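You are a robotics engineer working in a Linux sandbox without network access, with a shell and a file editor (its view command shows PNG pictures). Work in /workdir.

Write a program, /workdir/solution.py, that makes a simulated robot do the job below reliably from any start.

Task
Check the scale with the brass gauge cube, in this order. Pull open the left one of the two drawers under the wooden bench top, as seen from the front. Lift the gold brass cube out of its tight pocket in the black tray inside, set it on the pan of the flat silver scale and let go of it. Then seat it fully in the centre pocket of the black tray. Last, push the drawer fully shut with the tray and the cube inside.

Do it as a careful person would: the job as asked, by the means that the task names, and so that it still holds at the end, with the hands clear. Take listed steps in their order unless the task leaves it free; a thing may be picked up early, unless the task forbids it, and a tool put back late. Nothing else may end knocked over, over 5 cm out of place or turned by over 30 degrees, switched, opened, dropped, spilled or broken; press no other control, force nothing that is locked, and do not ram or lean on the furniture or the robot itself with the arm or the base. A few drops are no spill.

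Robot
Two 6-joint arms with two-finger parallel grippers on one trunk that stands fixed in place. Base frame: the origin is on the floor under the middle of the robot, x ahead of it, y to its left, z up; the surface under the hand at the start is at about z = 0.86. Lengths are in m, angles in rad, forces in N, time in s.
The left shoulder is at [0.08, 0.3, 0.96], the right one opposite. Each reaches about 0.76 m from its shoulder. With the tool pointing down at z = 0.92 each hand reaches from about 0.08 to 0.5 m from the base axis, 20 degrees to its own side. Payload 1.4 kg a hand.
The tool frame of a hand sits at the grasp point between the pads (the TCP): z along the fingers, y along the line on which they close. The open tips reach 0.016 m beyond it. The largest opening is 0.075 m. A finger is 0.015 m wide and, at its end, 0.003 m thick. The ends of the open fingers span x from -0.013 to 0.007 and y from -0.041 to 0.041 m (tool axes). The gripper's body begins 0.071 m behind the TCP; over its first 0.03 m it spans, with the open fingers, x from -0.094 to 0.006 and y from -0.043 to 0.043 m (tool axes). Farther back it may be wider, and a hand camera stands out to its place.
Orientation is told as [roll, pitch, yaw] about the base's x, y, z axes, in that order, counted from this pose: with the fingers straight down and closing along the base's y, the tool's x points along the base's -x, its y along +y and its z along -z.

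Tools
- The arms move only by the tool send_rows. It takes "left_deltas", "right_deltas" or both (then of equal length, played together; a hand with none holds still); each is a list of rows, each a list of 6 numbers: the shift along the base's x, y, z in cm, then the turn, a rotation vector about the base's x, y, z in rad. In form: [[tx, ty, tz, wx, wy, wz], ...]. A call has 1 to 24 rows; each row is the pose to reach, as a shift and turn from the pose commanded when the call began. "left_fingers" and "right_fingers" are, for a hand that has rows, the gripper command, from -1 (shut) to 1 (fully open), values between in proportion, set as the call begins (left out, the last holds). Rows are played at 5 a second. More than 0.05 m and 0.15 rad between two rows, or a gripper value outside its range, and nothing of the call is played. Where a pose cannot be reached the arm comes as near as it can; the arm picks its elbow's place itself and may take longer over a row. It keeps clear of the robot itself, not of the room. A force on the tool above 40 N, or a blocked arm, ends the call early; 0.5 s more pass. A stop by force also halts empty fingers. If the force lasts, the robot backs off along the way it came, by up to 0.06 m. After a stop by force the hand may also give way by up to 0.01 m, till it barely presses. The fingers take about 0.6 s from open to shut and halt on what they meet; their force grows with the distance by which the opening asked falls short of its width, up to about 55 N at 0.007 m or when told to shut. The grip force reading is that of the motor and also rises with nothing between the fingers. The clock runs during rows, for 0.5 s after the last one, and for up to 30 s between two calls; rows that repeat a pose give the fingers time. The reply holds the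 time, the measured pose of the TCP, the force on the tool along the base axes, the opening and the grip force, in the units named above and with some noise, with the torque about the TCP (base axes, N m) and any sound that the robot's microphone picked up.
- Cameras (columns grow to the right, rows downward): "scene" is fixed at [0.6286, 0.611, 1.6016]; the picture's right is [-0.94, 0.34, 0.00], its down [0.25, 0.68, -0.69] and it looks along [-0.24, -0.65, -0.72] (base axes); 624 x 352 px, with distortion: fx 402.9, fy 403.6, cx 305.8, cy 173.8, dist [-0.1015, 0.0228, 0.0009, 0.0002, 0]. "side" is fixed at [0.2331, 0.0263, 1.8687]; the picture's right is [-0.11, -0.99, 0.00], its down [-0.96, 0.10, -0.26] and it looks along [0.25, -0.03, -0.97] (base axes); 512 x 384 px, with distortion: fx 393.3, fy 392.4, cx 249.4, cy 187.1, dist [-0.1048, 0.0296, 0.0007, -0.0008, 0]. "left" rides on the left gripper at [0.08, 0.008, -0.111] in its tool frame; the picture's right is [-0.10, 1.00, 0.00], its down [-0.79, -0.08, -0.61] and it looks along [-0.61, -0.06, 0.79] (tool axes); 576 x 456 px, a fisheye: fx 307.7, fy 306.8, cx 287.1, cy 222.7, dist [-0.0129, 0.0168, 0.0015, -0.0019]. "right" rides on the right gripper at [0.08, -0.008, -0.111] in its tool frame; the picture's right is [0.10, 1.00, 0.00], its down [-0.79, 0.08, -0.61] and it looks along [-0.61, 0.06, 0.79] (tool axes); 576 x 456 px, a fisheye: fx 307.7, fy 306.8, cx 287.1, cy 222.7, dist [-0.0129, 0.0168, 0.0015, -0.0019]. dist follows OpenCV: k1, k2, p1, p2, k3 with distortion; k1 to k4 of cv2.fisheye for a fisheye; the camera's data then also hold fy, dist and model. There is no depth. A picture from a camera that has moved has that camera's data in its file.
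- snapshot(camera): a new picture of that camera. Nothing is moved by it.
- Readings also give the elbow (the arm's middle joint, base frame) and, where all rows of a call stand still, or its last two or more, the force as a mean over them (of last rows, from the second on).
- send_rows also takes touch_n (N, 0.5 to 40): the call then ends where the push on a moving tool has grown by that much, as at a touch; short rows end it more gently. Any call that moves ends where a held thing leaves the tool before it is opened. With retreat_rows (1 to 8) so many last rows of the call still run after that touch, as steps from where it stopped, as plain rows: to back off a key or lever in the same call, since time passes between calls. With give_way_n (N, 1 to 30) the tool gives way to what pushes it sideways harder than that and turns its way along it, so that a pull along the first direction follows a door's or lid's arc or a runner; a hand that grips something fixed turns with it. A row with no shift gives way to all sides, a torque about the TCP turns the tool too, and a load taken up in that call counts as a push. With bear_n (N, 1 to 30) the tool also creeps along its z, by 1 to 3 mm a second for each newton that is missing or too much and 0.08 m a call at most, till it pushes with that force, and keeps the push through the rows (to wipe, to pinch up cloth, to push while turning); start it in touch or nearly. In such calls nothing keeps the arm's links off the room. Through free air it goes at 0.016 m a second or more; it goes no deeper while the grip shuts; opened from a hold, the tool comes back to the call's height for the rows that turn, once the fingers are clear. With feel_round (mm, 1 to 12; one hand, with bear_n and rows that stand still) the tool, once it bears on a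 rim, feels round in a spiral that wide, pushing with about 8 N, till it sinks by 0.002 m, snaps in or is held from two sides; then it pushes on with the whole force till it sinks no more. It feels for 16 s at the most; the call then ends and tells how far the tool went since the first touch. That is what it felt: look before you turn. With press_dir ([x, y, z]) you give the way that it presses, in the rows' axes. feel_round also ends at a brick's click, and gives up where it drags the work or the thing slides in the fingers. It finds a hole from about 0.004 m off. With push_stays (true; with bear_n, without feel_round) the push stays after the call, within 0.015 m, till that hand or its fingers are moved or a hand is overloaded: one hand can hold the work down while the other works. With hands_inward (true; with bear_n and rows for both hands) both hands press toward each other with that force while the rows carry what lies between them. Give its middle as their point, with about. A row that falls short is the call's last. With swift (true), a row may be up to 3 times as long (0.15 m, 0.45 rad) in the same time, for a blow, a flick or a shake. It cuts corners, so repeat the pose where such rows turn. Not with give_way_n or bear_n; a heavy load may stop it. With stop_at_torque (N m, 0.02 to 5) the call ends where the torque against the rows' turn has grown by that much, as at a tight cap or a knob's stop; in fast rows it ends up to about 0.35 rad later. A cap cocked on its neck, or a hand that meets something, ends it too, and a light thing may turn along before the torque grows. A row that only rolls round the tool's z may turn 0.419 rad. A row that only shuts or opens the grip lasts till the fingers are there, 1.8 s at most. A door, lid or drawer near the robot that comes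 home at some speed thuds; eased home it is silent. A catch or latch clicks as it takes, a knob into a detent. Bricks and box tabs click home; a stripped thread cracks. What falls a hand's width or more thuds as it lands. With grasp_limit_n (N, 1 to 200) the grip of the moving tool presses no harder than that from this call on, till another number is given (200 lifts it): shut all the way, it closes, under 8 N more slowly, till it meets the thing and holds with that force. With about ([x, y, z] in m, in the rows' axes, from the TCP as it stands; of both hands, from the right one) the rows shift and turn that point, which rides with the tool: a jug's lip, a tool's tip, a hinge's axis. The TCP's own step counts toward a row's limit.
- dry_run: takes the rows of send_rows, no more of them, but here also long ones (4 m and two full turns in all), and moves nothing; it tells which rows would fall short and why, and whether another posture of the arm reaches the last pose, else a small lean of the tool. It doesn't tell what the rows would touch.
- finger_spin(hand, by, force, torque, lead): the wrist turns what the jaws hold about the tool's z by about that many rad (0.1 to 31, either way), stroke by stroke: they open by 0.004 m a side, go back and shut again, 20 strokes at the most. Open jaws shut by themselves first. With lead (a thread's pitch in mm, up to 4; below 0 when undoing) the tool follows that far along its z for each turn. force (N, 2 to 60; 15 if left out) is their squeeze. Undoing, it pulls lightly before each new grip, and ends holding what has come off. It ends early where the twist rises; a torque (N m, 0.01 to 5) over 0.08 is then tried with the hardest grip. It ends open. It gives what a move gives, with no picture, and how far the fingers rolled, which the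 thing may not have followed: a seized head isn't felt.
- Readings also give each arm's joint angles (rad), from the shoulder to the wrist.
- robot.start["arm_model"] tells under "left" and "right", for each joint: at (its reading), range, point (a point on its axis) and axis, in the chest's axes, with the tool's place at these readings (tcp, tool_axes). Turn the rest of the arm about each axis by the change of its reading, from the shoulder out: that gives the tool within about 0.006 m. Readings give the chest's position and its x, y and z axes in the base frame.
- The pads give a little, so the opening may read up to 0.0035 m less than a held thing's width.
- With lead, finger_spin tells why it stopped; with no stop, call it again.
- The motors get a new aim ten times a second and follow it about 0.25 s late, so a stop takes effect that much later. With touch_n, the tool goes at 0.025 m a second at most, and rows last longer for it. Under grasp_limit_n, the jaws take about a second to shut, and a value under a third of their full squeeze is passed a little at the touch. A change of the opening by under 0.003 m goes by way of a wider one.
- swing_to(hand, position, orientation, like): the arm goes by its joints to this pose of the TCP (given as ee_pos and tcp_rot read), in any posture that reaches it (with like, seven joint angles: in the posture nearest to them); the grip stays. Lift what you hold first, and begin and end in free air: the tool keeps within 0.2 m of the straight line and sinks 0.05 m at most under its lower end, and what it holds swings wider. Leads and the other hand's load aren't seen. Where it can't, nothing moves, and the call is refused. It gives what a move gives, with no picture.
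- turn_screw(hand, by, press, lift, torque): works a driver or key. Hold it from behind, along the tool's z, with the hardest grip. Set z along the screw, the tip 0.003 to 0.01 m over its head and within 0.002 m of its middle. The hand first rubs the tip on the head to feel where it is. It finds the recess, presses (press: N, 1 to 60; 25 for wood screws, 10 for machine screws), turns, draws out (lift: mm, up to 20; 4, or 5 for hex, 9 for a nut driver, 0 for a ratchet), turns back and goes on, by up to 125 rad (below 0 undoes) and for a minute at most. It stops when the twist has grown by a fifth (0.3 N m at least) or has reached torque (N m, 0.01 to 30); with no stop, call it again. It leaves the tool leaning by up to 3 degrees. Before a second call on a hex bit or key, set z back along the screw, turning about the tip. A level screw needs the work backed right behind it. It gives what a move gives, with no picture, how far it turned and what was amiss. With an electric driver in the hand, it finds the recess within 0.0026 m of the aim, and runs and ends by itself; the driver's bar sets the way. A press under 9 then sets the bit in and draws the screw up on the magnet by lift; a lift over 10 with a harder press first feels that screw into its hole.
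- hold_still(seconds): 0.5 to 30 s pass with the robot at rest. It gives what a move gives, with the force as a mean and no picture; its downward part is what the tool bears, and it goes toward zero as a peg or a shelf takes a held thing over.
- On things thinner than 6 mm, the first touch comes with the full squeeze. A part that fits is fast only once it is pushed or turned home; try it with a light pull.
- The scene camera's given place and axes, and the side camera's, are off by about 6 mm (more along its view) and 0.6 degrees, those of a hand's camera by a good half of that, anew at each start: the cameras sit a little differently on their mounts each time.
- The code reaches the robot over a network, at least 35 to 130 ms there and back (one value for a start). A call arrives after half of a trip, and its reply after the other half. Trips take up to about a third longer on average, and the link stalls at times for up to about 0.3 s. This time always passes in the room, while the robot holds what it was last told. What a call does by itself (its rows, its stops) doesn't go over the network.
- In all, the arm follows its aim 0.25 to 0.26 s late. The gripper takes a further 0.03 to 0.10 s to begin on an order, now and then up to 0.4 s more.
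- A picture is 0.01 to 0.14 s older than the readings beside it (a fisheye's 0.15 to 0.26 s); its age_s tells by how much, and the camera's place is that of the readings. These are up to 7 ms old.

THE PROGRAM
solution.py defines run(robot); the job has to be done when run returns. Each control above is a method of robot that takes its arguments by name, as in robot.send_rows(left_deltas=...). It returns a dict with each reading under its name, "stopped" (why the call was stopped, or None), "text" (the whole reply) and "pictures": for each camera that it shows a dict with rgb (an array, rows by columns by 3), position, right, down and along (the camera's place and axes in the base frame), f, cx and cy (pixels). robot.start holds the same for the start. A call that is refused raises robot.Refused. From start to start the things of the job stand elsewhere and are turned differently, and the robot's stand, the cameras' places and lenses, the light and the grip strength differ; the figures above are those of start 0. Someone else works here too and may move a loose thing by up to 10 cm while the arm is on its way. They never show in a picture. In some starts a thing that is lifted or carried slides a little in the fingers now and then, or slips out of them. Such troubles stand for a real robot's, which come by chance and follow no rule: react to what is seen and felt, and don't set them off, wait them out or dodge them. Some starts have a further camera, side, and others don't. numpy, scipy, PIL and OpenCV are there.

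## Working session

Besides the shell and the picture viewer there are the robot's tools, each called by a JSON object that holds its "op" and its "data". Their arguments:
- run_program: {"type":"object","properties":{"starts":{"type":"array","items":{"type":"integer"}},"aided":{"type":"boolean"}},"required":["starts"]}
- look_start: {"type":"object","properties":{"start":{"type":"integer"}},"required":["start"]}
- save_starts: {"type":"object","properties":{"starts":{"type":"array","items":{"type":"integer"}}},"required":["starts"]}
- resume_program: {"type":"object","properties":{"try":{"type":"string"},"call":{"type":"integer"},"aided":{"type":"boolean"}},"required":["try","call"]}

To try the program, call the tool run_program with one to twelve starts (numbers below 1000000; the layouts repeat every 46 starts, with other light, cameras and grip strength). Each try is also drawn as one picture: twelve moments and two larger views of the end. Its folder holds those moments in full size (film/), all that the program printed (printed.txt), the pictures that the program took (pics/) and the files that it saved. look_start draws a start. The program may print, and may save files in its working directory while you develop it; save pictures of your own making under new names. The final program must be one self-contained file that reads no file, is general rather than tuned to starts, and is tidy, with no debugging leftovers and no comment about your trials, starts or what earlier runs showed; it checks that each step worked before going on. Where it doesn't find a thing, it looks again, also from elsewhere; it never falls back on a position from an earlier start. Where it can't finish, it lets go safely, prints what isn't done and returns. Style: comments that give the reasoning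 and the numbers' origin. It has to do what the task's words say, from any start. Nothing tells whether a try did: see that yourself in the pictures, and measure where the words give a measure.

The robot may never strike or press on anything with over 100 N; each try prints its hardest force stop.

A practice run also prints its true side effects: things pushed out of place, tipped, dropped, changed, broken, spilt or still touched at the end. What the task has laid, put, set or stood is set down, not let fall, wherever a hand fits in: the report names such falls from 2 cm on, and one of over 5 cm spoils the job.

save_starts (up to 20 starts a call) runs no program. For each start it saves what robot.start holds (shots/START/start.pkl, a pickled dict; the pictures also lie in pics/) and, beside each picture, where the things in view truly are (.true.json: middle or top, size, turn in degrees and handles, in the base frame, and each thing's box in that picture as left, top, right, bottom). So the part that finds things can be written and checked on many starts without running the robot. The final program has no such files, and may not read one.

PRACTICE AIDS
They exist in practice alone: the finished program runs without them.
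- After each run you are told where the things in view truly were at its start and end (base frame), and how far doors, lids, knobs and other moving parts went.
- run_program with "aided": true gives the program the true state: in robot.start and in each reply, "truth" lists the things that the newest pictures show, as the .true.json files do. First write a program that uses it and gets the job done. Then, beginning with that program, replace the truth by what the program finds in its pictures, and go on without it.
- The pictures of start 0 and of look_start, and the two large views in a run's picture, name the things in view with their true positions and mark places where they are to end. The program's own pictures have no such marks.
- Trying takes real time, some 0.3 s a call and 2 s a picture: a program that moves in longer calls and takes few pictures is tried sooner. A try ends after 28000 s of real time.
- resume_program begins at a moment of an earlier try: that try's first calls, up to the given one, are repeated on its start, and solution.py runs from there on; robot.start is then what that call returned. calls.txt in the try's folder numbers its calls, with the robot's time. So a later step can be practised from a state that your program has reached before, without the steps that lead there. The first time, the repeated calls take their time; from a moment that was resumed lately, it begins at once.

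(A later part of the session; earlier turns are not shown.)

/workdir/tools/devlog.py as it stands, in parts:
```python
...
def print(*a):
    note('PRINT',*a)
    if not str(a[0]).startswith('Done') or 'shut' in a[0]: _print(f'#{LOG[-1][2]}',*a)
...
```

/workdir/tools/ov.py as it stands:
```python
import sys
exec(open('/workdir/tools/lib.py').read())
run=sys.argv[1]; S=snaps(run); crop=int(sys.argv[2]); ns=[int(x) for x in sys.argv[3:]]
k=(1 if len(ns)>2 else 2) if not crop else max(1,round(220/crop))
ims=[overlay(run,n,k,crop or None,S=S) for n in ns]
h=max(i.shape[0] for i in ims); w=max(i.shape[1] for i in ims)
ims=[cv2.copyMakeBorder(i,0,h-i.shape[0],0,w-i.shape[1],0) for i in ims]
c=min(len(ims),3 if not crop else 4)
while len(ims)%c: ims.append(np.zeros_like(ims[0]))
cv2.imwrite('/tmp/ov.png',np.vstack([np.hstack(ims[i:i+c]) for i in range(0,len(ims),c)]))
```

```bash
        """Within the pocket's play (and 0.0007 m for the measurement), and not tipped on its
        rim, which would lean it by 7 degrees."""
        cube = self.room.tray.pose.inverse() @ self.room.cube
        level = self.sunk or np.arccos(min(cube.R[2, 2], 1)) < 4 * DEG
        return level and np.all(abs(cube.p[:2]) < (POCKET_SIDE - CUBE) / 2 + 0.0007)

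    def move_cube(self, weighed):
        """Take the cube one leg on, to the pan or, once it is weighed, to the centre pocket.
        Tells whether it is seen to stand there, with the hand clear."""
        self.find_missing()
        if self.holder is None:
            self.pick(weighed)
        if not self.set_down(weighed):
            return False
        self.find_missing()
        return self.seated() if weighed else self.on_pan()
E
python3 - <<'E'
s=open('/workdir/tools/devlog.py').read()
i=s.index('def _wrap_fit'); j=s.index('def _plain')
s=s[:i]+'''def _wrap_fit(name):
    f=globals()[name]
    def w(view,*a):
        t0=view.tool; r=f(view,*a); FITS.append((LOG[-1][2],name,a,r,t0,view.tool)); return r
    globals()[name]=w
for _n in ('find_tray','find_scale','find_cube','register_drawer','register_top','register_front','register_handle','register_left_end','register_roughly'): _wrap_fit(_n)
def true_bench():
    d=START_T.get('left inspection bench drawer')
    if d is None: return None
    h=np.array(d['handles'][0] if not isinstance(d['handles'][0],dict) else d['handles'][0]['centre'],float); a=np.array(d['axis'],float)
    return upright([h[0],h[1],0],np.arctan2(-a[1],-a[0]))
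def _wrap_job():
    tb,sc,lk,sh,sv,bg,sb=Job.take_bearings,Job.spot_cube,Job.look,Job.sight_handle,Job.survey,Job.best_grip,Job.survey_bench
    def rel(job,cube):
        ref=job.room.tray.pose if cube.p[2]<0.83 else job.room.scale.pose and job.room.scale.pose@upright(PAN_MIDDLE)
        if ref is None: return str(mm(cube.p))
        q=ref.inverse()@cube
        return f'{mm(q.p+(UP*POCKET_DEPTH if cube.p[2]<0.83 else 0))} yaw {wrapped(q.yaw,np.pi/2)/DEG:.1f} lean {(q.R[:2,2]/DEG).round(1)}'
    def err(arm):
        B=true_bench()
        return '' if B is None else f'err {mm(arm.tool.p-B.local(arm.pose.p)).round()} yaw {(arm.bench.yaw-B.yaw)/DEG:.1f} lean {(turn_vector(arm.lean)/DEG).round(1)}'
    def w(job,arm,near,arrived=False):
        b=arm.bench; v,d=tb(job,arm,near,arrived)
        note('   bearings drift',mm(arm.bench.p-b.p),'lean',(turn_vector(arm.lean)/DEG).round(1),{.001:'',.005:'LOW',.01:'UNSEEN'}[d],('held '+rel(job,v.tool@job.held)) if job.holder else ''); return v,d
    Job.take_bearings=w
    def w(job,*a):
        c=sc(job,*a); note('   spot',c and rel(job,c)); return c
    Job.spot_cube=w
    def w(job,arm):
        h=job.held; v=lk(job,arm)
        if arm is job.holder and h is not job.held:
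            note('   in hand',mm(job.held.p),'tilt',round(np.arctan2(-job.held.R[0,2],-job.held.R[2,2])/DEG,1),'change',mm(job.held.p-h.p),(turn_vector(h.R.T@job.held.R)/DEG).round(1),'')
        return v
    Job.look=w
    def w(job,arm,span):
        r=sh(job,arm,span); note('   handle',err(arm)); return r
    Job.sight_handle=w
    def w(job):
        sb(job); note('   bench',err(job.arms[0]))
    Job.survey_bench=w
    def w(job,*a):
        sv(job,*a); R=job.room; note('   survey opening',round(R.opening,3),'true',LAST.get('left inspection bench drawer',{}).get('now'),'tray',R.tray.pose and (mm(R.tray.pose.p[:2]),round(R.tray.pose.yaw/DEG)),'scale',R.scale.pose and mm(R.scale.pose.p[:2]),[err(x) for x in job.arms if not x.parked])
    Job.survey=w
    def w(job,weighed):
        r=bg(job,weighed); note(f'   grip cost {r[0]:.1f} {r[1].side} heading {wrapped(r[2])/DEG:.0f} tilt {r[3]/DEG:.0f} opening {job.room.opening:.3f}'); return r
    Job.best_grip=w
_wrap_job()
'''+s[j:]
s=s.replace("LAST={}","LAST={}; START_T={}").replace("LAST.update(things(robot.start));","LAST.update(things(robot.start)); START_T.update(things(robot.start));")
open('/workdir/tools/devlog.py','w').write(s)
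import pickle
r=pickle.load(open('/workdir/runs/013_start2/log.pkl','rb'))[0][4]
print([x for x in r['truth'] if 'drawer' in x['name']])
s=open('/workdir/tools/lib.py').read()
i=s.index('def overlay')
s=s[:i]+'''def refer(v,tool): v.refer_to(v.tool@tool.inverse())
def overlay(run,n,k=2,crop=None,gamma=.7,S=None):
    S=S or snaps(run); v=S[n][1](); im=big(v,k,gamma); c=None
    for m,name,a,r,t0,t1 in fits(run):
        if m!=n or r is None: continue
        refer(v,t1)
        if name=='find_tray':
            wire(im,v,r,(-.068,-.068,-.011),(.068,.068,0),(0,255,0),k); wire(im,v,r,(-.014,-.014,0),(.014,.014,0),(0,255,255),k)
        if name=='find_scale': wire(im,v,r,(-.11,-.085,0),(.11,.085,0),(0,255,0),k)
        if name=='find_cube': wire(im,v,r,[-CUBE/2]*3,[CUBE/2]*3,(255,0,0),k); c=v.project(r.p)
        if name=='register_front': dots(im,v,front_edges(v.eye)[:,:3],(0,255,0),k)
        if name=='register_handle': wire(im,v,ORIGIN,(0,-.064,.752),(.037,.064,.764),(0,0,255),k)
        if name=='register_drawer':
            for lo,hi in DRAWER: wire(im,v,upright(-r*FORWARD),lo,hi,(0,160,255),k)
        if name in('register_top','register_left_end'): wire(im,v,ORIGIN,*BENCH[0],(0,0,255),k)
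    if crop:
        c=np.clip(c if c is not None else (288,200),crop,(576-crop,456-crop)).astype(int)*k; im=im[c[1]-crop*k:c[1]+crop*k,c[0]-crop*k:c[0]+crop*k].copy()
    cv2.putText(im,f'{run[4:]} #{n}',(4,20),0,.7,(0,255,255),2)
    return im
'''
s=s.replace("""tool=Pose(np.array(last[sd+'_ee_pos']),Rotation.from_euler('xyz',last[sd+'_tcp_rot']).as_matrix()@TOOL_DOWN)""","""tool=Arm.camera_pose(r['pictures'][sd])@mount[sd]""")
s=s.replace("""    out={}
    for t,sd,n,last,r in load(run):""","""    out={}; L=load(run); s0=L[0][4]
    mount={sd:Arm.camera_pose(s0['pictures'][sd]).inverse()@Pose(np.array(s0[sd+'_ee_pos']),Rotation.from_euler('xyz',s0[sd+'_tcp_rot']).as_matrix()@TOOL_DOWN) for sd in SIGN}
    for t,sd,n,last,r in L:""")
open('/workdir/tools/lib.py','w').write(s)
E
sh build.sh
```

```text
[{'name': 'left inspection bench drawer', 'centre': [0.78, -0.308, 0.737], 'handles': [[0.643, -0.171, 0.758]], 'moves': 'slides', 'axis': [-0.71, 0.71, 0.0], 'now': 0.0, 'shut_open': [0.0, 0.445]}]
```

{"op": "run_program", "data": {"starts": [3,5,11,0,15,7,28,2], "aided": true}}

```text
start 3: the program ran to its end; ended at 186 s after 63 calls; force stops 0; side effects: brass cube was dragged, not carried; picture: runs/014_start3/film.png
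truly, at the start (base frame, m): left inspection bench drawer middle [0.819, -0.016, 0.737], slid to 0.0 (shut 0.0, open 0.445); parts scale pan top [0.768, -0.2, 0.878], turned -90.0 degrees; blue cube tray middle [0.74, 0.05, 0.865], turned -90.0 degrees
truly, at the end (base frame, m): left inspection bench drawer middle [0.497, -0.016, 0.737], slid to 0.3222 (shut 0.0, open 0.445); brass cube middle [0.43, -0.097, 0.727], turned -90.0 degrees; parts scale pan top [0.768, -0.2, 0.878], turned -90.0 degrees; black sample tray middle centre pocket top [0.472, -0.055, 0.715], turned -90.0 degrees
truly, parts that move: left inspection bench drawer slides from 0 (shut) to 445 (open) mm: 0 at the start, 0 to 322.2 on the way, 322.2 at the end; parts scale tare button slides from 0 (shut) to 2 (open) mm: -0 at the start, -0 to -0 on the way, -0 at the end; press ram slides from 0 (shut) to 38 (open) mm: -0 at the start, -0 to -0 on the way, -0 at the end
#15 Setback: the handle is out of reach.
#40 Setback: no grip on the cube is within reach.
#42 Setback: no grip on the cube is within reach.
#44 Setback: no grip on the cube is within reach.
#46 Setback: no grip on the cube is within reach.
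#48 Setback: no grip on the cube is within reach.
#50 Setback: no grip on the cube is within reach.
#52 Setback: no grip on the cube is within reach.
#54 Setback: no grip on the cube is within reach.
#56 Setback: no grip on the cube is within reach.
#58 Setback: no grip on the cube is within reach.
#60 Setback: no grip on the cube is within reach.
#62 Setback: no grip on the cube is within reach.
#62 Not done, since no grip on the cube is within reach: set the cube on the scale; seat the cube in the centre pocket; shut the drawer.

start 5: the program ran to its end; ended at 291 s after 182 calls; force stops 0; side effects: none; picture: runs/014_start5/film.png
truly, at the start (base frame, m): left inspection bench drawer middle [0.869, 0.034, 0.737], slid to 0.0 (shut 0.0, open 0.445); parts scale pan top [0.818, -0.15, 0.878], turned -90.0 degrees; parts scale tare button middle [0.714, -0.205, 0.879], slid to -0.0 (shut 0.0, open 0.002)
truly, at the end (base frame, m): left inspection bench drawer middle [0.869, 0.034, 0.737], slid to -0.0 (shut 0.0, open 0.445); brass cube middle [0.897, -0.112, 0.727], turned 88.0 degrees; parts scale pan top [0.818, -0.15, 0.878], turned -90.0 degrees
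truly, parts that move: left inspection bench drawer slides from 0 (shut) to 445 (open) mm: 0 at the start, 0 to 413.3 on the way, -0 at the end; parts scale tare button slides from 0 (shut) to 2 (open) mm: -0 at the start, -0 to -0 on the way, -0 at the end; press ram slides from 0 (shut) to 38 (open) mm: -0 at the start, -0 to -0 on the way, -0 at the end; right inspection bench drawer slides from 0 (shut) to 445 (open) mm: 0 at the start, 0 to 0 on the way, 0 at the end
#181 Done: shut the drawer.

start 11: the program ran to its end; ended at 526 s after 363 calls; force stops 0; side effects: none; picture: runs/014_start11/film.png
truly, at the start (base frame, m): left inspection bench drawer middle [0.819, 0.184, 0.737], slid to 0.0 (shut 0.0, open 0.445); parts scale pan top [0.768, 0.0, 0.878], turned -90.0 degrees; hand brush middle [0.68, -0.43, 0.899], turned -87.0 degrees; parts scale tare button middle [0.664, -0.055, 0.879], slid to -0.0 (shut 0.0, open 0.002)
truly, at the end (base frame, m): left inspection bench drawer middle [0.819, 0.184, 0.737], slid to -0.0 (shut 0.0, open 0.445); brass cube middle [0.905, 0.035, 0.727], turned -1.0 degrees; parts scale pan top [0.768, 0.0, 0.878], turned -90.0 degrees
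truly, parts that move: left inspection bench drawer slides from 0 (shut) to 445 (open) mm: 0 at the start, 0 to 428 on the way, -0 at the end; parts scale tare button slides from 0 (shut) to 2 (open) mm: -0 at the start, -0 to -0 on the way, -0 at the end; press ram slides from 0 (shut) to 38 (open) mm: -0 at the start, -0 to -0 on the way, -0 at the end; press lever turns from 0 (shut) to 90 (open) degrees: -0 at the start, -0 to -0 on the way, -0 at the end
#362 Done: shut the drawer.

start 0: the program ran to its end; ended at 327 s after 228 calls; force stops 1, the hardest at 40 N; side effects: none; picture: runs/014_start0/film.png
truly, at the start (base frame, m): left inspection bench drawer middle [0.851, -0.167, 0.737], slid to 0.0 (shut 0.0, open 0.445); parts scale pan top [0.684, -0.26, 0.878], turned -135.0 degrees; parts scale tare button middle [0.572, -0.226, 0.879], slid to -0.0 (shut 0.0, open 0.002); hand brush middle [0.318, -0.502, 0.899], turned -132.0 degrees; parts scale middle [0.672, -0.247, 0.869], turned -135.0 degrees; inspection card middle [0.537, -0.636, 0.86], turned -131.0 degrees; right inspection bench drawer middle [0.35, -0.667, 0.737], slid to 0.0 (shut 0.0, open 0.445)
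truly, at the end (base frame, m): left inspection bench drawer middle [0.851, -0.167, 0.737], slid to -0.0 (shut 0.0, open 0.445); brass cube middle [0.811, -0.345, 0.727], turned -134.0 degrees; parts scale pan top [0.684, -0.26, 0.878], turned -135.0 degrees; hand brush middle [0.318, -0.502, 0.899], turned -132.0 degrees; inspection card middle [0.537, -0.636, 0.86], turned -131.0 degrees
truly, parts that move: left inspection bench drawer slides from 0 (shut) to 445 (open) mm: 0 at the start, 0 to 436.1 on the way, -0 at the end; parts scale tare button slides from 0 (shut) to 2 (open) mm: -0 at the start, -0 to -0 on the way, -0 at the end; right inspection bench drawer slides from 0 (shut) to 445 (open) mm: 0 at the start, 0 to 0 on the way, 0 at the end; press ram slides from 0 (shut) to 38 (open) mm: -0 at the start, -0 to -0 on the way, -0 at the end; press lever turns from 0 (shut) to 90 (open) degrees: -0 at the start, -0 to -0 on the way, -0 at the end
#28 Setback: the tray has been moved.
#79 Setback: the tray has been moved.
#227 Done: shut the drawer.

start 15: the program ran to its end; ended at 14 s after 14 calls; force stops 0; side effects: none; picture: runs/014_start15/film.png
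truly, at the start (base frame, m): left inspection bench drawer middle [0.886, -0.131, 0.737], slid to 0.0 (shut 0.0, open 0.445); parts scale pan top [0.72, -0.225, 0.878], turned -135.0 degrees; hand brush middle [0.353, -0.467, 0.899], turned -132.0 degrees; parts scale tare button middle [0.607, -0.19, 0.879], slid to -0.0 (shut 0.0, open 0.002)
truly, at the end (base frame, m): left inspection bench drawer middle [0.886, -0.131, 0.737], slid to 0.0 (shut 0.0, open 0.445); parts scale pan top [0.72, -0.225, 0.878], turned -135.0 degrees; hand brush middle [0.353, -0.467, 0.899], turned -132.0 degrees; microfibre cloth middle [0.166, -0.777, 0.863]; right inspection bench drawer middle [0.386, -0.632, 0.737], slid to 0.0 (shut 0.0, open 0.445); inspection card middle [0.573, -0.601, 0.86], turned -131.0 degrees
truly, parts that move: left inspection bench drawer slides from 0 (shut) to 445 (open) mm: 0 at the start, 0 to 0 on the way, 0 at the end; parts scale tare button slides from 0 (shut) to 2 (open) mm: -0 at the start, -0 to -0 on the way, -0 at the end; right inspection bench drawer slides from 0 (shut) to 445 (open) mm: 0 at the start, 0 to 0 on the way, 0 at the end
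#3 Setback: the handle is out of reach.
#6 Setback: the handle is out of reach.
#9 Setback: the handle is out of reach.
#12 Setback: the handle is out of reach.
#12 Not done, since the handle is out of reach: open the left drawer; set the cube on the scale; seat the cube in the centre pocket; shut the drawer.

start 7: the program ran to its end; ended at 419 s after 301 calls; force stops 1, the hardest at 40 N; side effects: none; picture: runs/014_start7/film.png
truly, at the start (base frame, m): left inspection bench drawer middle [0.869, 0.334, 0.737], slid to 0.0 (shut 0.0, open 0.445); parts scale pan top [0.818, 0.15, 0.878], turned -90.0 degrees; hand brush middle [0.73, -0.28, 0.899], turned -87.0 degrees
truly, at the end (base frame, m): left inspection bench drawer middle [0.869, 0.334, 0.737], slid to -0.0 (shut 0.0, open 0.445); brass cube middle [0.971, 0.184, 0.727], turned 0.0 degrees; parts scale pan top [0.818, 0.15, 0.878], turned -90.0 degrees
truly, parts that move: left inspection bench drawer slides from 0 (shut) to 445 (open) mm: 0 at the start, 0 to 422.4 on the way, -0 at the end; parts scale tare button slides from 0 (shut) to 2 (open) mm: -0 at the start, -0 to -0 on the way, -0 at the end; press ram slides from 0 (shut) to 38 (open) mm: -0 at the start, -0 to -0 on the way, -0 at the end; press lever turns from 0 (shut) to 90 (open) degrees: -0 at the start, -0 to -0 on the way, -0 at the end
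#300 Done: shut the drawer.

start 28: the program ran to its end; ended at 239 s after 143 calls; force stops 0; side effects: none; picture: runs/014_start28/film.png
truly, at the start (base frame, m): left inspection bench drawer middle [0.819, -0.116, 0.737], slid to 0.0 (shut 0.0, open 0.445); parts scale pan top [0.768, -0.3, 0.878], turned -90.0 degrees; parts scale tare button middle [0.664, -0.355, 0.879], slid to -0.0 (shut 0.0, open 0.002)
truly, at the end (base frame, m): left inspection bench drawer middle [0.819, -0.116, 0.737], slid to -0.0 (shut 0.0, open 0.445); parts scale pan top [0.768, -0.3, 0.878], turned -90.0 degrees
truly, parts that move: left inspection bench drawer slides from 0 (shut) to 445 (open) mm: 0 at the start, 0 to 368.1 on the way, -0 at the end; parts scale tare button slides from 0 (shut) to 2 (open) mm: -0 at the start, -0 to -0 on the way, -0 at the end; press ram slides from 0 (shut) to 38 (open) mm: -0 at the start, -0 to -0 on the way, -0 at the end; press lever turns from 0 (shut) to 90 (open) degrees: -0 at the start, -0 to -0 on the way, -0 at the end
#142 Done: shut the drawer.

start 2: the program ran to its end; ended at 612 s after 422 calls; force stops 15, the hardest at 48 N; side effects: sample tray was pushed out of place; picture: runs/014_start2/film.png
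truly, at the start (base frame, m): left inspection bench drawer middle [0.78, -0.308, 0.737], slid to 0.0 (shut 0.0, open 0.445); parts scale pan top [0.614, -0.402, 0.878], turned -135.0 degrees; parts scale tare button middle [0.501, -0.367, 0.879], slid to -0.0 (shut 0.0, open 0.002); parts scale middle [0.601, -0.389, 0.869], turned -135.0 degrees; hand brush middle [0.247, -0.644, 0.899], turned -132.0 degrees
truly, at the end (base frame, m): left inspection bench drawer middle [0.538, -0.066, 0.737], slid to 0.342 (shut 0.0, open 0.445); brass cube middle [0.524, -0.286, 0.719], turned -143.0 degrees; parts scale pan top [0.614, -0.402, 0.878], turned -135.0 degrees; black sample tray middle centre pocket top [0.56, -0.182, 0.715], turned -131.0 degrees; hand brush middle [0.247, -0.644, 0.899], turned -132.0 degrees; parts scale tare button middle [0.501, -0.367, 0.879], slid to -0.0 (shut 0.0, open 0.002); parts scale middle [0.601, -0.389, 0.869], turned -135.0 degrees
truly, parts that move: left inspection bench drawer slides from 0 (shut) to 445 (open) mm: 0 at the start, 0 to 342 on the way, 342 at the end; parts scale tare button slides from 0 (shut) to 2 (open) mm: -0 at the start, -0 to -0 on the way, -0 at the end; press ram slides from 0 (shut) to 38 (open) mm: -0 at the start, -0 to -0 on the way, -0 at the end; press lever turns from 0 (shut) to 90 (open) degrees: -0 at the start, -0 to -0 on the way, -0 at the end
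#397 Setback: no grip on the cube is within reach.
#401 Setback: no grip on the cube is within reach.
#403 Setback: no grip on the cube is within reach.
#405 Setback: no grip on the cube is within reach.
#407 Setback: no grip on the cube is within reach.
#409 Setback: no grip on the cube is within reach.
#411 Setback: no grip on the cube is within reach.
#413 Setback: no grip on the cube is within reach.
#415 Setback: no grip on the cube is within reach.
#417 Setback: no grip on the cube is within reach.
#419 Setback: no grip on the cube is within reach.
#421 Setback: no grip on the cube is within reach.
#421 Not done, since no grip on the cube is within reach: seat the cube in the centre pocket; shut the drawer.
```

```bash
cd /workdir && cat > tools/ev.py <<'E'
import sys,re
for run in sys.argv[1:]:
    print('==',run); n=0; last=None
    for l in open(f'/workdir/runs/{run}/log.txt'):
        m=re.match(r'#(\d+) ',l)
        if m: n=int(m.group(1))
        l=re.sub(r'\s+',' ',l).replace('[ ','[').replace(', ',' ').replace('array','').strip()
        if m:
            if 'stopped' in l or 'leaves' in l or 'heard' in l or 'out of reach' in l: print(re.sub(r' n=\d+ d=\[[^]]*\]| t=[\d.]+|\(the readings.*','',l)[:190])
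        elif l.startswith(('handle','bench','survey','grip cost','PRINT','Trace')) and l!=last: print(n,l[:200]); last=l
E
python3 tools/ev.py 014_start3 014_start15 014_start2 | cut -c1-190 | head -110
```

```text
== 014_start3
4 bench err [12. -72. 0.] yaw 0.0 lean [0. 0. 0.]
7 handle err [-0. 18. 3.] yaw 0.0 lean [3.9 0.3 0.7]
10 handle err [28. -28. -38.] yaw 0.0 lean [-5. -3.8 1.1]
15 handle err [49. 32. 2.] yaw 0.0 lean [3.8 -9.2 0.8]
15 PRINT Setback: the handle is out of reach.
21 bench err [14. -14. 0.] yaw 0.0 lean [-5. -3.8 1.1]
25 handle err [22. -8. -30.] yaw 0.0 lean [-4.3 -6. 1.6]
27 handle err [29. -10. -33.] yaw 0.0 lean [-4.9 -4.2 2.2]
35 PRINT Done: open the left drawer.
37 survey opening 0.324 true 0.3222 tray (([-151.5 -81.2]) -2) scale None ['err [6. -10. -27.] yaw 0.0 lean [-3.1 -5.8 1.3]']
40 survey opening 0.324 true 0.3222 tray (([-151.5 -81.2]) -2) scale [379.3 -17. ] ['err [32. -10. -60.] yaw 0.0 lean [4.4 -4.7 0. ]']
40 grip cost 56612.6 right heading 88 tilt 44 opening 0.324
40 grip cost 56611.1 right heading 88 tilt 44 opening 0.435
40 grip cost 56614.4 right heading 88 tilt 44 opening 0.274
40 grip cost 57730.4 right heading 88 tilt 44 opening 0.224
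40 grip cost 56612.6 right heading 88 tilt 44 opening 0.324
40 PRINT Setback: no grip on the cube is within reach.
42 survey opening 0.324 true 0.3222 tray (([-151.5 -81.2]) -2) scale [379.3 -17. ] ['err [32. -10. -60.] yaw 0.0 lean [4.4 -4.7 0. ]']
42 grip cost 56670.9 right heading 89 tilt 28 opening 0.324
42 grip cost 56668.7 right heading 89 tilt 28 opening 0.435
42 grip cost 56672.8 left heading -91 tilt 28 opening 0.274
42 grip cost 57790.3 right heading 89 tilt 28 opening 0.224
42 grip cost 56670.9 right heading 89 tilt 28 opening 0.324
42 PRINT Setback: no grip on the cube is within reach.
44 survey opening 0.324 true 0.3222 tray (([-151.5 -81.2]) -2) scale [379.3 -17. ] ['err [32. -10. -60.] yaw 0.0 lean [4.4 -4.7 0. ]']
44 grip cost 56676.5 right heading 89 tilt 28 opening 0.324
44 grip cost 56671.0 left heading -91 tilt -4 opening 0.435
44 grip cost 56678.4 left heading -91 tilt 28 opening 0.274
44 grip cost 57795.9 right heading 89 tilt 28 opening 0.224
44 grip cost 56676.5 right heading 89 tilt 28 opening 0.324
44 PRINT Setback: no grip on the cube is within reach.
46 survey opening 0.324 true 0.3222 tray (([-151.5 -81.2]) -2) scale [379.3 -17. ] ['err [32. -10. -60.] yaw 0.0 lean [4.4 -4.7 0. ]']
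46 grip cost 56672.6 right heading 89 tilt 28 opening 0.324
46 grip cost 56670.4 right heading 89 tilt 28 opening 0.435
46 grip cost 56674.5 left heading -91 tilt 28 opening 0.274
46 grip cost 57792.0 right heading 89 tilt 28 opening 0.224
46 grip cost 56672.6 right heading 89 tilt 28 opening 0.324
46 PRINT Setback: no grip on the cube is within reach.
48 survey opening 0.324 true 0.3222 tray (([-151.5 -81.2]) -2) scale [379.3 -17. ] ['err [32. -10. -60.] yaw 0.0 lean [4.4 -4.7 0. ]']
48 grip cost 56671.2 right heading 89 tilt 28 opening 0.324
48 grip cost 56669.1 right heading 89 tilt 28 opening 0.435
48 grip cost 56673.2 left heading -91 tilt 28 opening 0.274
48 grip cost 57790.6 right heading 89 tilt 28 opening 0.224
48 grip cost 56671.2 right heading 89 tilt 28 opening 0.324
48 PRINT Setback: no grip on the cube is within reach.
50 survey opening 0.324 true 0.3222 tray (([-151.5 -81.2]) -2) scale [379.3 -17. ] ['err [32. -10. -60.] yaw 0.0 lean [4.4 -4.7 0. ]']
50 grip cost 56677.3 right heading 88 tilt 32 opening 0.324
50 grip cost 56675.3 right heading 88 tilt 32 opening 0.435
50 grip cost 56679.5 left heading -92 tilt 32 opening 0.274
50 grip cost 57795.9 right heading 88 tilt 32 opening 0.224
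50 grip cost 56677.3 right heading 88 tilt 32 opening 0.324
50 PRINT Setback: no grip on the cube is within reach.
52 survey opening 0.324 true 0.3222 tray (([-151.5 -81.2]) -2) scale [379.3 -17. ] ['err [32. -10. -60.] yaw 0.0 lean [4.4 -4.7 0. ]']
52 grip cost 57679.7 right heading 90 tilt 32 opening 0.324
52 grip cost 57677.7 right heading 90 tilt 32 opening 0.435
52 grip cost 57681.8 left heading -90 tilt 32 opening 0.274
52 grip cost 58798.2 right heading 90 tilt 32 opening 0.224
52 grip cost 57679.7 right heading 90 tilt 32 opening 0.324
52 PRINT Setback: no grip on the cube is within reach.
54 survey opening 0.324 true 0.3222 tray (([-151.5 -81.2]) -2) scale [379.3 -17. ] ['err [32. -10. -60.] yaw 0.0 lean [4.4 -4.7 0. ]']
54 grip cost 57682.7 right heading 88 tilt 36 opening 0.324
54 grip cost 57680.7 right heading 88 tilt 36 opening 0.435
54 grip cost 57684.9 left heading -92 tilt 36 opening 0.274
54 grip cost 58799.8 left heading -92 tilt 36 opening 0.224
54 grip cost 57682.7 right heading 88 tilt 36 opening 0.324
54 PRINT Setback: no grip on the cube is within reach.
56 survey opening 0.324 true 0.3222 tray (([-151.5 -81.2]) -2) scale [379.3 -17. ] ['err [32. -10. -60.] yaw 0.0 lean [4.4 -4.7 0. ]']
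56 grip cost 56672.6 right heading 88 tilt 28 opening 0.324
56 grip cost 56670.4 right heading 88 tilt 28 opening 0.435
56 grip cost 56674.5 left heading -92 tilt 28 opening 0.274
56 grip cost 57792.0 right heading 88 tilt 28 opening 0.224
56 grip cost 56672.6 right heading 88 tilt 28 opening 0.324
56 PRINT Setback: no grip on the cube is within reach.
58 survey opening 0.324 true 0.3222 tray (([-151.5 -81.2]) -2) scale [379.3 -17. ] ['err [32. -10. -60.] yaw 0.0 lean [4.4 -4.7 0. ]']
58 grip cost 56675.8 right heading 88 tilt 32 opening 0.324
58 grip cost 56673.8 right heading 88 tilt 32 opening 0.435
58 grip cost 56678.0 left heading -92 tilt 32 opening 0.274
58 grip cost 57794.3 right heading 88 tilt 32 opening 0.224
58 grip cost 56675.8 right heading 88 tilt 32 opening 0.324
58 PRINT Setback: no grip on the cube is within reach.
60 survey opening 0.324 true 0.3222 tray (([-151.5 -81.2]) -2) scale [379.3 -17. ] ['err [32. -10. -60.] yaw 0.0 lean [4.4 -4.7 0. ]']
60 grip cost 56670.8 right heading 89 tilt 28 opening 0.324
60 grip cost 56668.6 right heading 89 tilt 28 opening 0.435
60 grip cost 56672.7 left heading -91 tilt 28 opening 0.274
60 grip cost 57790.2 right heading 89 tilt 28 opening 0.224
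60 grip cost 56670.8 right heading 89 tilt 28 opening 0.324
60 PRINT Setback: no grip on the cube is within reach.
62 survey opening 0.324 true 0.3222 tray (([-151.5 -81.2]) -2) scale [379.3 -17. ] ['err [32. -10. -60.] yaw 0.0 lean [4.4 -4.7 0. ]']
62 grip cost 56672.4 right heading 89 tilt 28 opening 0.324
62 grip cost 56670.2 right heading 89 tilt 28 opening 0.435
62 grip cost 56674.3 left heading -91 tilt 28 opening 0.274
62 grip cost 57791.8 right heading 89 tilt 28 opening 0.224
62 grip cost 56672.4 right heading 89 tilt 28 opening 0.324
62 PRINT Setback: no grip on the cube is within reach.
62 PRINT Not done since no grip on the cube is within reach: set the cube on the scale; seat the cube in the centre pocket; shut the drawer.
== 014_start15
3 bench err [-4. -16. 0.] yaw 0.5 lean [0. 0. 0.]
3 PRINT Setback: the handle is out of reach.
6 bench err [-4. -13. 0.] yaw 0.5 lean [0. 0. 0.]
6 PRINT Setback: the handle is out of reach.
9 bench err [-4. -13. 0.] yaw 0.5 lean [0. 0. 0.]
9 PRINT Setback: the handle is out of reach.
12 bench err [-4. -13. 0.] yaw 0.5 lean [0. 0. 0.]
12 PRINT Setback: the handle is out of reach.
12 PRINT Not done since the handle is out of reach: open the left drawer; set the cube on the scale; seat the cube in the centre pocket; shut the drawer.
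== 014_start2
3 bench err [14. 4. 0.] yaw 0.0 lean [0. 0. 0.]
6 handle err [-4. 13. -2.] yaw 0.0 lean [1. -0.6 1.1]
9 handle err [-3. 15. -4.] yaw 0.0 lean [1.7 -0. 0.8]
```

```bash
cd /workdir && sed -i "s/^    print('==',run); n=0; last=None/    print('==',run); n=0; last=None; seen={}/; s/and l!=last: print(n,l\[:200\]); last=l/and l!=last and seen.setdefault(l[:22],0)<4: print(n,l[:200]); last=l; seen[l[:22]]+=1/" tools/ev.py; python3 tools/ov.py 014_start3 0 7 10 15 27 37 40
```

```text
(no output)
```

View /tmp/ov.png

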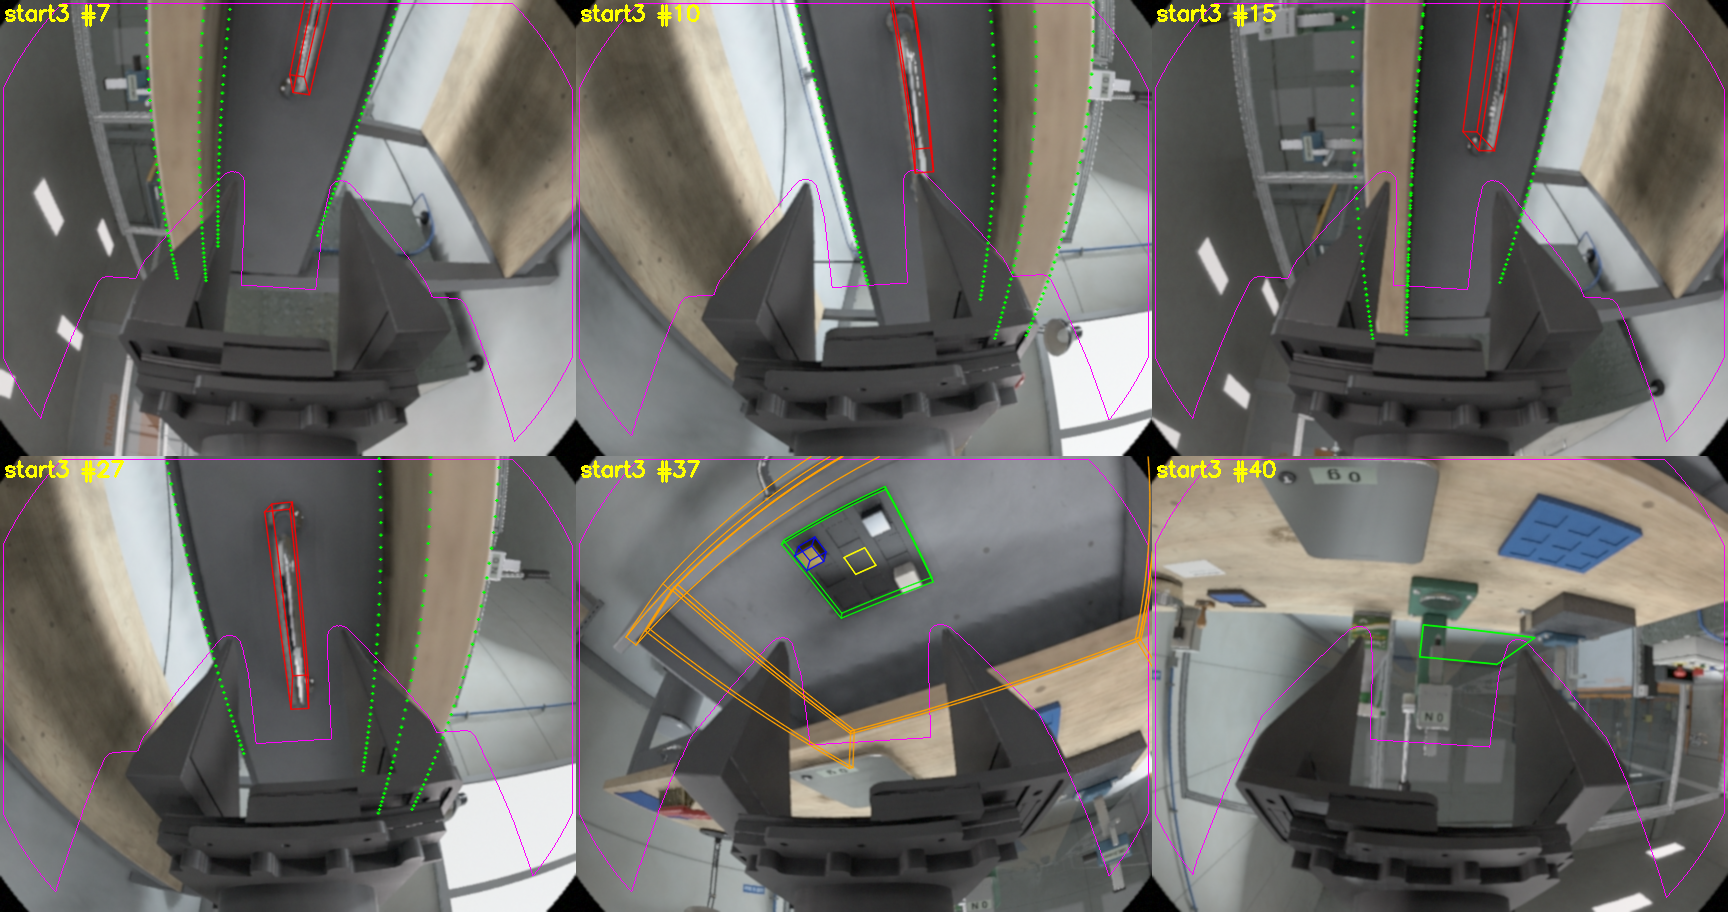

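```bash
cd /workdir && python3 tools/ev.py 014_start2 | cut -c1-170 | head -42; python3 tools/ev.py 014_start0 014_start7 014_start11 014_start5 014_start28 | cut -c1-170
```

```text
== 014_start2
3 bench err [14. 4. 0.] yaw 0.0 lean [0. 0. 0.]
6 handle err [-4. 13. -2.] yaw 0.0 lean [1. -0.6 1.1]
9 handle err [-3. 15. -4.] yaw 0.0 lean [1.7 -0. 0.8]
17 PRINT Done: open the left drawer.
19 survey opening 0.326 true 0.3256 tray (([-26.3 -148.9]) 0) scale None ['err [-5. 0. 3.] yaw 0.0 lean [1.3 0.3 0.3]']
21 survey opening 0.326 true 0.3256 tray (([-26.3 -148.9]) 0) scale [125.4 -186.5] ['err [-11. 0. 1.] yaw 0.0 lean [1. 0.3 0.8]']
21 grip cost 34.6 right heading -0 tilt 40 opening 0.326
21 grip cost 10.7 right heading -0 tilt 32 opening 0.350
21 grip cost 2266.9 right heading -0 tilt 56 opening 0.276
21 grip cost 2325.3 right heading -90 tilt 0 opening 0.226
31 survey opening 0.339 true 0.342 tray (([-42.5 -147.3]) 0) scale [125.4 -186.5] ['err [-1. 0. 3.] yaw 0.0 lean [1. -0. 0.8]']
31 grip cost 12.9 right heading 1 tilt 36 opening 0.339
64 PRINT Done: set the cube on the scale.
64 grip cost 11.7 right heading 60 tilt 52 opening 0.339
127 grip cost 16.5 right heading -1 tilt 52 opening 0.339
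173 grip cost 17.0 right heading -0 tilt 52 opening 0.339
323 survey opening 0.348 true 0.3416 tray (([-25.7 -143.8]) 0) scale [125.4 -186.5] ['err [-6. -9. 2.] yaw 0.0 lean [0.5 1.6 -1.6]']
323 grip cost 93.3 right heading 8 tilt 56 opening 0.348
323 grip cost 70.2 right heading 8 tilt 56 opening 0.350
323 grip cost 2341.7 right heading -82 tilt 0 opening 0.298
323 grip cost 2694.4 right heading 98 tilt 12 opening 0.248
323 grip cost 93.3 right heading 8 tilt 56 opening 0.348
#365 r hover<steer<seat p=[0.5205 -0.2654 0.7559] F=[2.4 0.9 -1.0] gap=0.0246/35.7 stopped in row 9 (right hand): the force on the tool passed its limit at 40 N 
#366 r hover<steer<seat p=[0.5186 -0.2656 0.7503] F=[3.2 0.6 -3.7] gap=0.0246/35.4 stopped in row 5 (right hand): the force on the tool passed its limit at 40 N 
#367 r hover<steer<seat p=[0.5129 -0.2704 0.7453] F=[-0.6 2.6 -0.2] gap=0.0246/36.3 stopped in row 6 (right hand): the force on the tool passed its limit at 40 N 
#368 r hover<steer<seat p=[0.5114 -0.2742 0.7447] F=[-0.1 2.8 -0.9] gap=0.0246/35.4 stopped in row 6 (right hand): the force on the tool passed its limit at 40 N 
#370 r hover<steer<seat p=[0.5052 -0.2809 0.7446] F=[-1.2 1.8 0.5] gap=0.0246/35.8 stopped in row 10 (right hand): the force on the tool passed its limit at 40 N 
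#371 r hover<steer<seat p=[0.5028 -0.2846 0.7441] F=[2.3 3.2 -1.3] gap=0.0246/35.6 stopped in row 5 (right hand): the force on the tool passed its limit at 40 N 
#372 r hover<steer<seat p=[0.5033 -0.2868 0.7434] F=[7.4 0.5 -1.9] gap=0.0246/35.8 stopped in row 6 (right hand): the force on the tool passed its limit at 40 N 
#373 r hover<steer<seat p=[0.4957 -0.2977 0.7427] F=[0.7 3.7 -3.2] gap=0.0246/35.1 stopped in row 6 (right hand): the force on the tool passed its limit at 40 N 
#382 r hover<steer<seat p=[0.5037 -0.2925 0.7454] F=[-2.9 3.4 0.2] gap=0.0246/36.2 stopped in row 14 (right hand): the force on the tool passed its limit at 48 N 
#383 r hover<steer<seat p=[0.5049 -0.296 0.743] F=[-2.7 0.3 2.5] gap=0.0246/35.4 stopped in row 6 (right hand): the force on the tool passed its limit at 40 N 
#384 r hover<steer<seat p=[0.5067 -0.2996 0.7422] F=[-0.9 2.7 0.1] gap=0.0246/36.0 stopped in row 6 (right hand): the force on the tool passed its limit at 40 N 
#385 r hover<steer<seat p=[0.5115 -0.2982 0.7413] F=[2.3 3.8 -3.2] gap=0.0246/35.8 stopped in row 6 (right hand): the force on the tool passed its limit at 40 N 
#387 r hover<steer<seat p=[0.5349 -0.2593 0.7458] F=[-5.5 2.6 2.2] gap=0.0246/36.5 stopped in row 12 (right hand): the arm was blocked (hand on something outside); the co
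#388 r hover<steer<seat p=[0.5306 -0.2679 0.7441] F=[-0.1 2.5 -1.5] gap=0.0246/36.0 stopped in row 7 (right hand): the force on the tool passed its limit at 41 N 
#389 r hover<steer<seat p=[0.5287 -0.2721 0.7401] F=[2.8 2.8 -1.9] gap=0.0246/35.7 stopped in row 6 (right hand): the force on the tool passed its limit at 40 N 
#390 r hover<steer<seat p=[0.5278 -0.2754 0.7402] F=[0.8 2.5 -0.2] gap=0.0246/35.4 stopped in row 6 (right hand): the force on the tool passed its limit at 40 N 
397 grip cost 1153.5 right heading -2 tilt 56 opening 0.348
397 grip cost 1123.4 right heading -2 tilt 56 opening 0.350
397 grip cost 2363.8 right heading 178 tilt -8 opening 0.298
== 014_start0
5 bench err [-0. -9. 0.] yaw 1.0 lean [0. 0. 0.]
8 handle err [-5. 16. -25.] yaw 1.0 lean [-5.7 -3.2 -1.2]
10 handle err [-0. 22. -27.] yaw 1.0 lean [-5.9 -2.4 0.6]
13 handle err [3. 16. -22.] yaw 1.0 lean [-3.9 -2.2 -1.7]
20 PRINT Done: open the left drawer.
23 survey opening 0.426 true 0.4361 tray (([-141.9 -151.3]) 0) scale None ['err [-3. 7. -4.] yaw 1.0 lean [-3.4 -1.1 2.3]']
25 survey opening 0.426 true 0.4361 tray (([-141.9 -151.3]) 0) scale [130.6 -192.4] ['err [-11. 4. -13.] yaw 1.0 lean [-5.2 -0.7 0.7]']
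25 grip cost 6.0 right heading -2 tilt 28 opening 0.426
28 PRINT Setback: the tray has been moved.
31 survey opening 0.426 true 0.4361 tray (([-144.2 -150.1]) -1) scale [130.6 -192.4] ['err [-2. 13. -2.] yaw 1.0 lean [-3.3 -2. 3.3]']
31 grip cost 6.5 right heading -3 tilt 28 opening 0.426
63 PRINT Done: set the cube on the scale.
63 grip cost 4.5 right heading 47 tilt 40 opening 0.426
79 PRINT Setback: the tray has been moved.
220 PRINT Done: seat the cube in the centre pocket.
#225 l press<shut_drawer p=[0.6342 -0.1355 0.787] F=[-24.8 19.7 11.8] gap=0.0/0.1 ['heard: click']
#226 l press<shut_drawer p=[0.6295 -0.1369 0.7807] F=[5.9 -3.8 -4.2] gap=0.0/0.2 stopped in row 3 (left hand): the force on the tool passed its limit at 40 N 
227 PRINT Done: shut the drawer.
== 014_start7
4 bench err [-10. 8. 0.] yaw 0.0 lean [0. 0. 0.]
7 handle err [-0. 7. 1.] yaw 0.0 lean [-0.8 1.7 -0.6]
10 handle err [0. 7. 4.] yaw 0.0 lean [-0.9 1.8 -0.8]
18 PRINT Done: open the left drawer.
20 survey opening 0.421 true 0.4219 tray (([-127.6 -150.2]) 0) scale None ['err [1. 4. -3.] yaw 0.0 lean [-0.8 1.4 1.7]']
22 survey opening 0.421 true 0.4219 tray (([-127.6 -150.2]) 0) scale [128.4 -178.4] ['err [-3. 4. -2.] yaw 0.0 lean [-1.2 1.8 0.2]']
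22 grip cost 21.7 left heading -89 tilt 48 opening 0.421
55 PRINT Done: set the cube on the scale.
55 grip cost 18.6 left heading -0 tilt 68 opening 0.421
87 grip cost 0.3 left heading -80 tilt 8 opening 0.421
238 grip cost 0.4 left heading -1 tilt 12 opening 0.421
293 PRINT Done: seat the cube in the centre pocket.
#297 l press<shut_drawer p=[0.6935 0.5469 0.7875] F=[-9.7 -4.7 5.0] gap=0.0/24.1 ['heard: click']
#299 l press<shut_drawer p=[0.7015 0.5467 0.7864] F=[1.6 -0.4 -1.0] gap=0.0/0.1 stopped in row 3 (left hand): the force on the tool passed its limit at 40 N 
300 PRINT Done: shut the drawer.
== 014_start11
4 bench err [1. 27. 0.] yaw 0.5 lean [0. 0. 0.]
7 handle err [10. -22. 7.] yaw 0.5 lean [-3.8 -5. -1.5]
9 handle err [5. -6. 5.] yaw 0.5 lean [-4. -3.9 -1.1]
12 handle err [-2. 2. 5.] yaw 0.5 lean [-3.9 -2.1 -1.6]
20 PRINT Done: open the left drawer.
22 survey opening 0.32 true 0.3162 tray (([-34.6 -146.4]) 1) scale None ['err [-2. -7. 6.] yaw 0.5 lean [-5.3 1.9 1.2]']
24 survey opening 0.32 true 0.3162 tray (([-34.6 -146.4]) 1) scale [128.1 -192.5] ['err [-7. -8. 5.] yaw 0.5 lean [-4.6 1.9 0.2]']
24 grip cost 51.2 right heading -5 tilt 40 opening 0.320
24 grip cost 20.1 left heading -95 tilt 48 opening 0.435
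24 grip cost 2316.8 right heading -5 tilt 52 opening 0.270
24 grip cost 2531.1 right heading -5 tilt 68 opening 0.220
35 survey opening 0.432 true 0.428 tray (([-146.7 -149.2]) 0) scale [128.1 -192.5] ['err [1. 2. 1.] yaw 0.5 lean [-4. 2.6 2.7]']
35 grip cost 19.3 left heading -90 tilt 48 opening 0.432
70 PRINT Done: set the cube on the scale.
70 grip cost 13.2 left heading -12 tilt 64 opening 0.432
101 grip cost 0.2 left heading -67 tilt 8 opening 0.432
138 grip cost 0.2 left heading 22 tilt 8 opening 0.432
295 grip cost 0.2 left heading 0 tilt 8 opening 0.432
347 PRINT Done: seat the cube in the centre pocket.
#360 l press<shut_drawer p=[0.6457 0.4859 0.789] F=[-20.4 -4.0 7.7] gap=0.0001/29.6 ['heard: click']
362 PRINT Done: shut the drawer.
== 014_start5
3 bench err [7. 17. 0.] yaw 1.0 lean [0. 0. 0.]
6 handle err [-2. -6. -3.] yaw 1.0 lean [-3.1 -0.4 -2. ]
9 handle err [-3. -13. -4.] yaw 1.0 lean [-2.9 0.4 -2.2]
17 PRINT Done: open the left drawer.
19 survey opening 0.414 true 0.4133 tray (([-191.1 -146.9]) 0) scale None ['err [1. 8. -3.] yaw 1.0 lean [-3.1 1.3 0.2]']
21 survey opening 0.414 true 0.4133 tray (([-191.1 -146.9]) 0) scale [128.8 -187.9] ['err [-3. 5. -1.] yaw 1.0 lean [-3. 0. -1.7]']
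21 grip cost 29.0 left heading -86 tilt 32 opening 0.414
52 grip cost 26.0 right heading -1 tilt 44 opening 0.414
81 PRINT Done: set the cube on the scale.
81 grip cost 18.8 right heading 1 tilt 68 opening 0.414
115 grip cost 1.1 right heading 84 tilt 20 opening 0.414
173 PRINT Done: seat the cube in the centre pocket.
#179 r press<shut_drawer p=[0.7039 -0.2675 0.7659] F=[-24.0 -3.9 10.4] gap=0.0/24.3 ['heard: click']
181 PRINT Done: shut the drawer.
== 014_start28
3 bench err [18. -24. 0.] yaw 0.0 lean [0. 0. 0.]
7 handle err [4. 8. -3.] yaw 0.0 lean [-0.9 -0.7 -0.4]
9 handle err [1. 6. -2.] yaw 0.0 lean [-0.8 -0.1 -1.5]
12 handle err [-0. 3. -2.] yaw 0.0 lean [-1.3 0.9 -1.6]
20 PRINT Done: open the left drawer.
22 survey opening 0.361 true 0.368 tray (([-198.2 -252.2]) -1) scale None ['err [-1. 4. -2.] yaw 0.0 lean [-1.3 0.7 2.9]']
24 survey opening 0.361 true 0.368 tray (([-198.2 -252.2]) -1) scale [125.1 -182.3] ['err [-7. 4. 3.] yaw 0.0 lean [-2.6 -0. 0.9]']
24 grip cost 10.4 right heading -86 tilt 48 opening 0.361
54 PRINT Done: set the cube on the scale.
54 grip cost 5.7 right heading -1 tilt 56 opening 0.361
86 grip cost 0.2 right heading -56 tilt 8 opening 0.361
134 PRINT Done: seat the cube in the centre pocket.
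#140 r press<shut_drawer p=[0.6546 -0.3235 0.7689] F=[-21.4 -1.7 8.5] gap=0.0/17.3 ['heard: click']
142 PRINT Done: shut the drawer.
```

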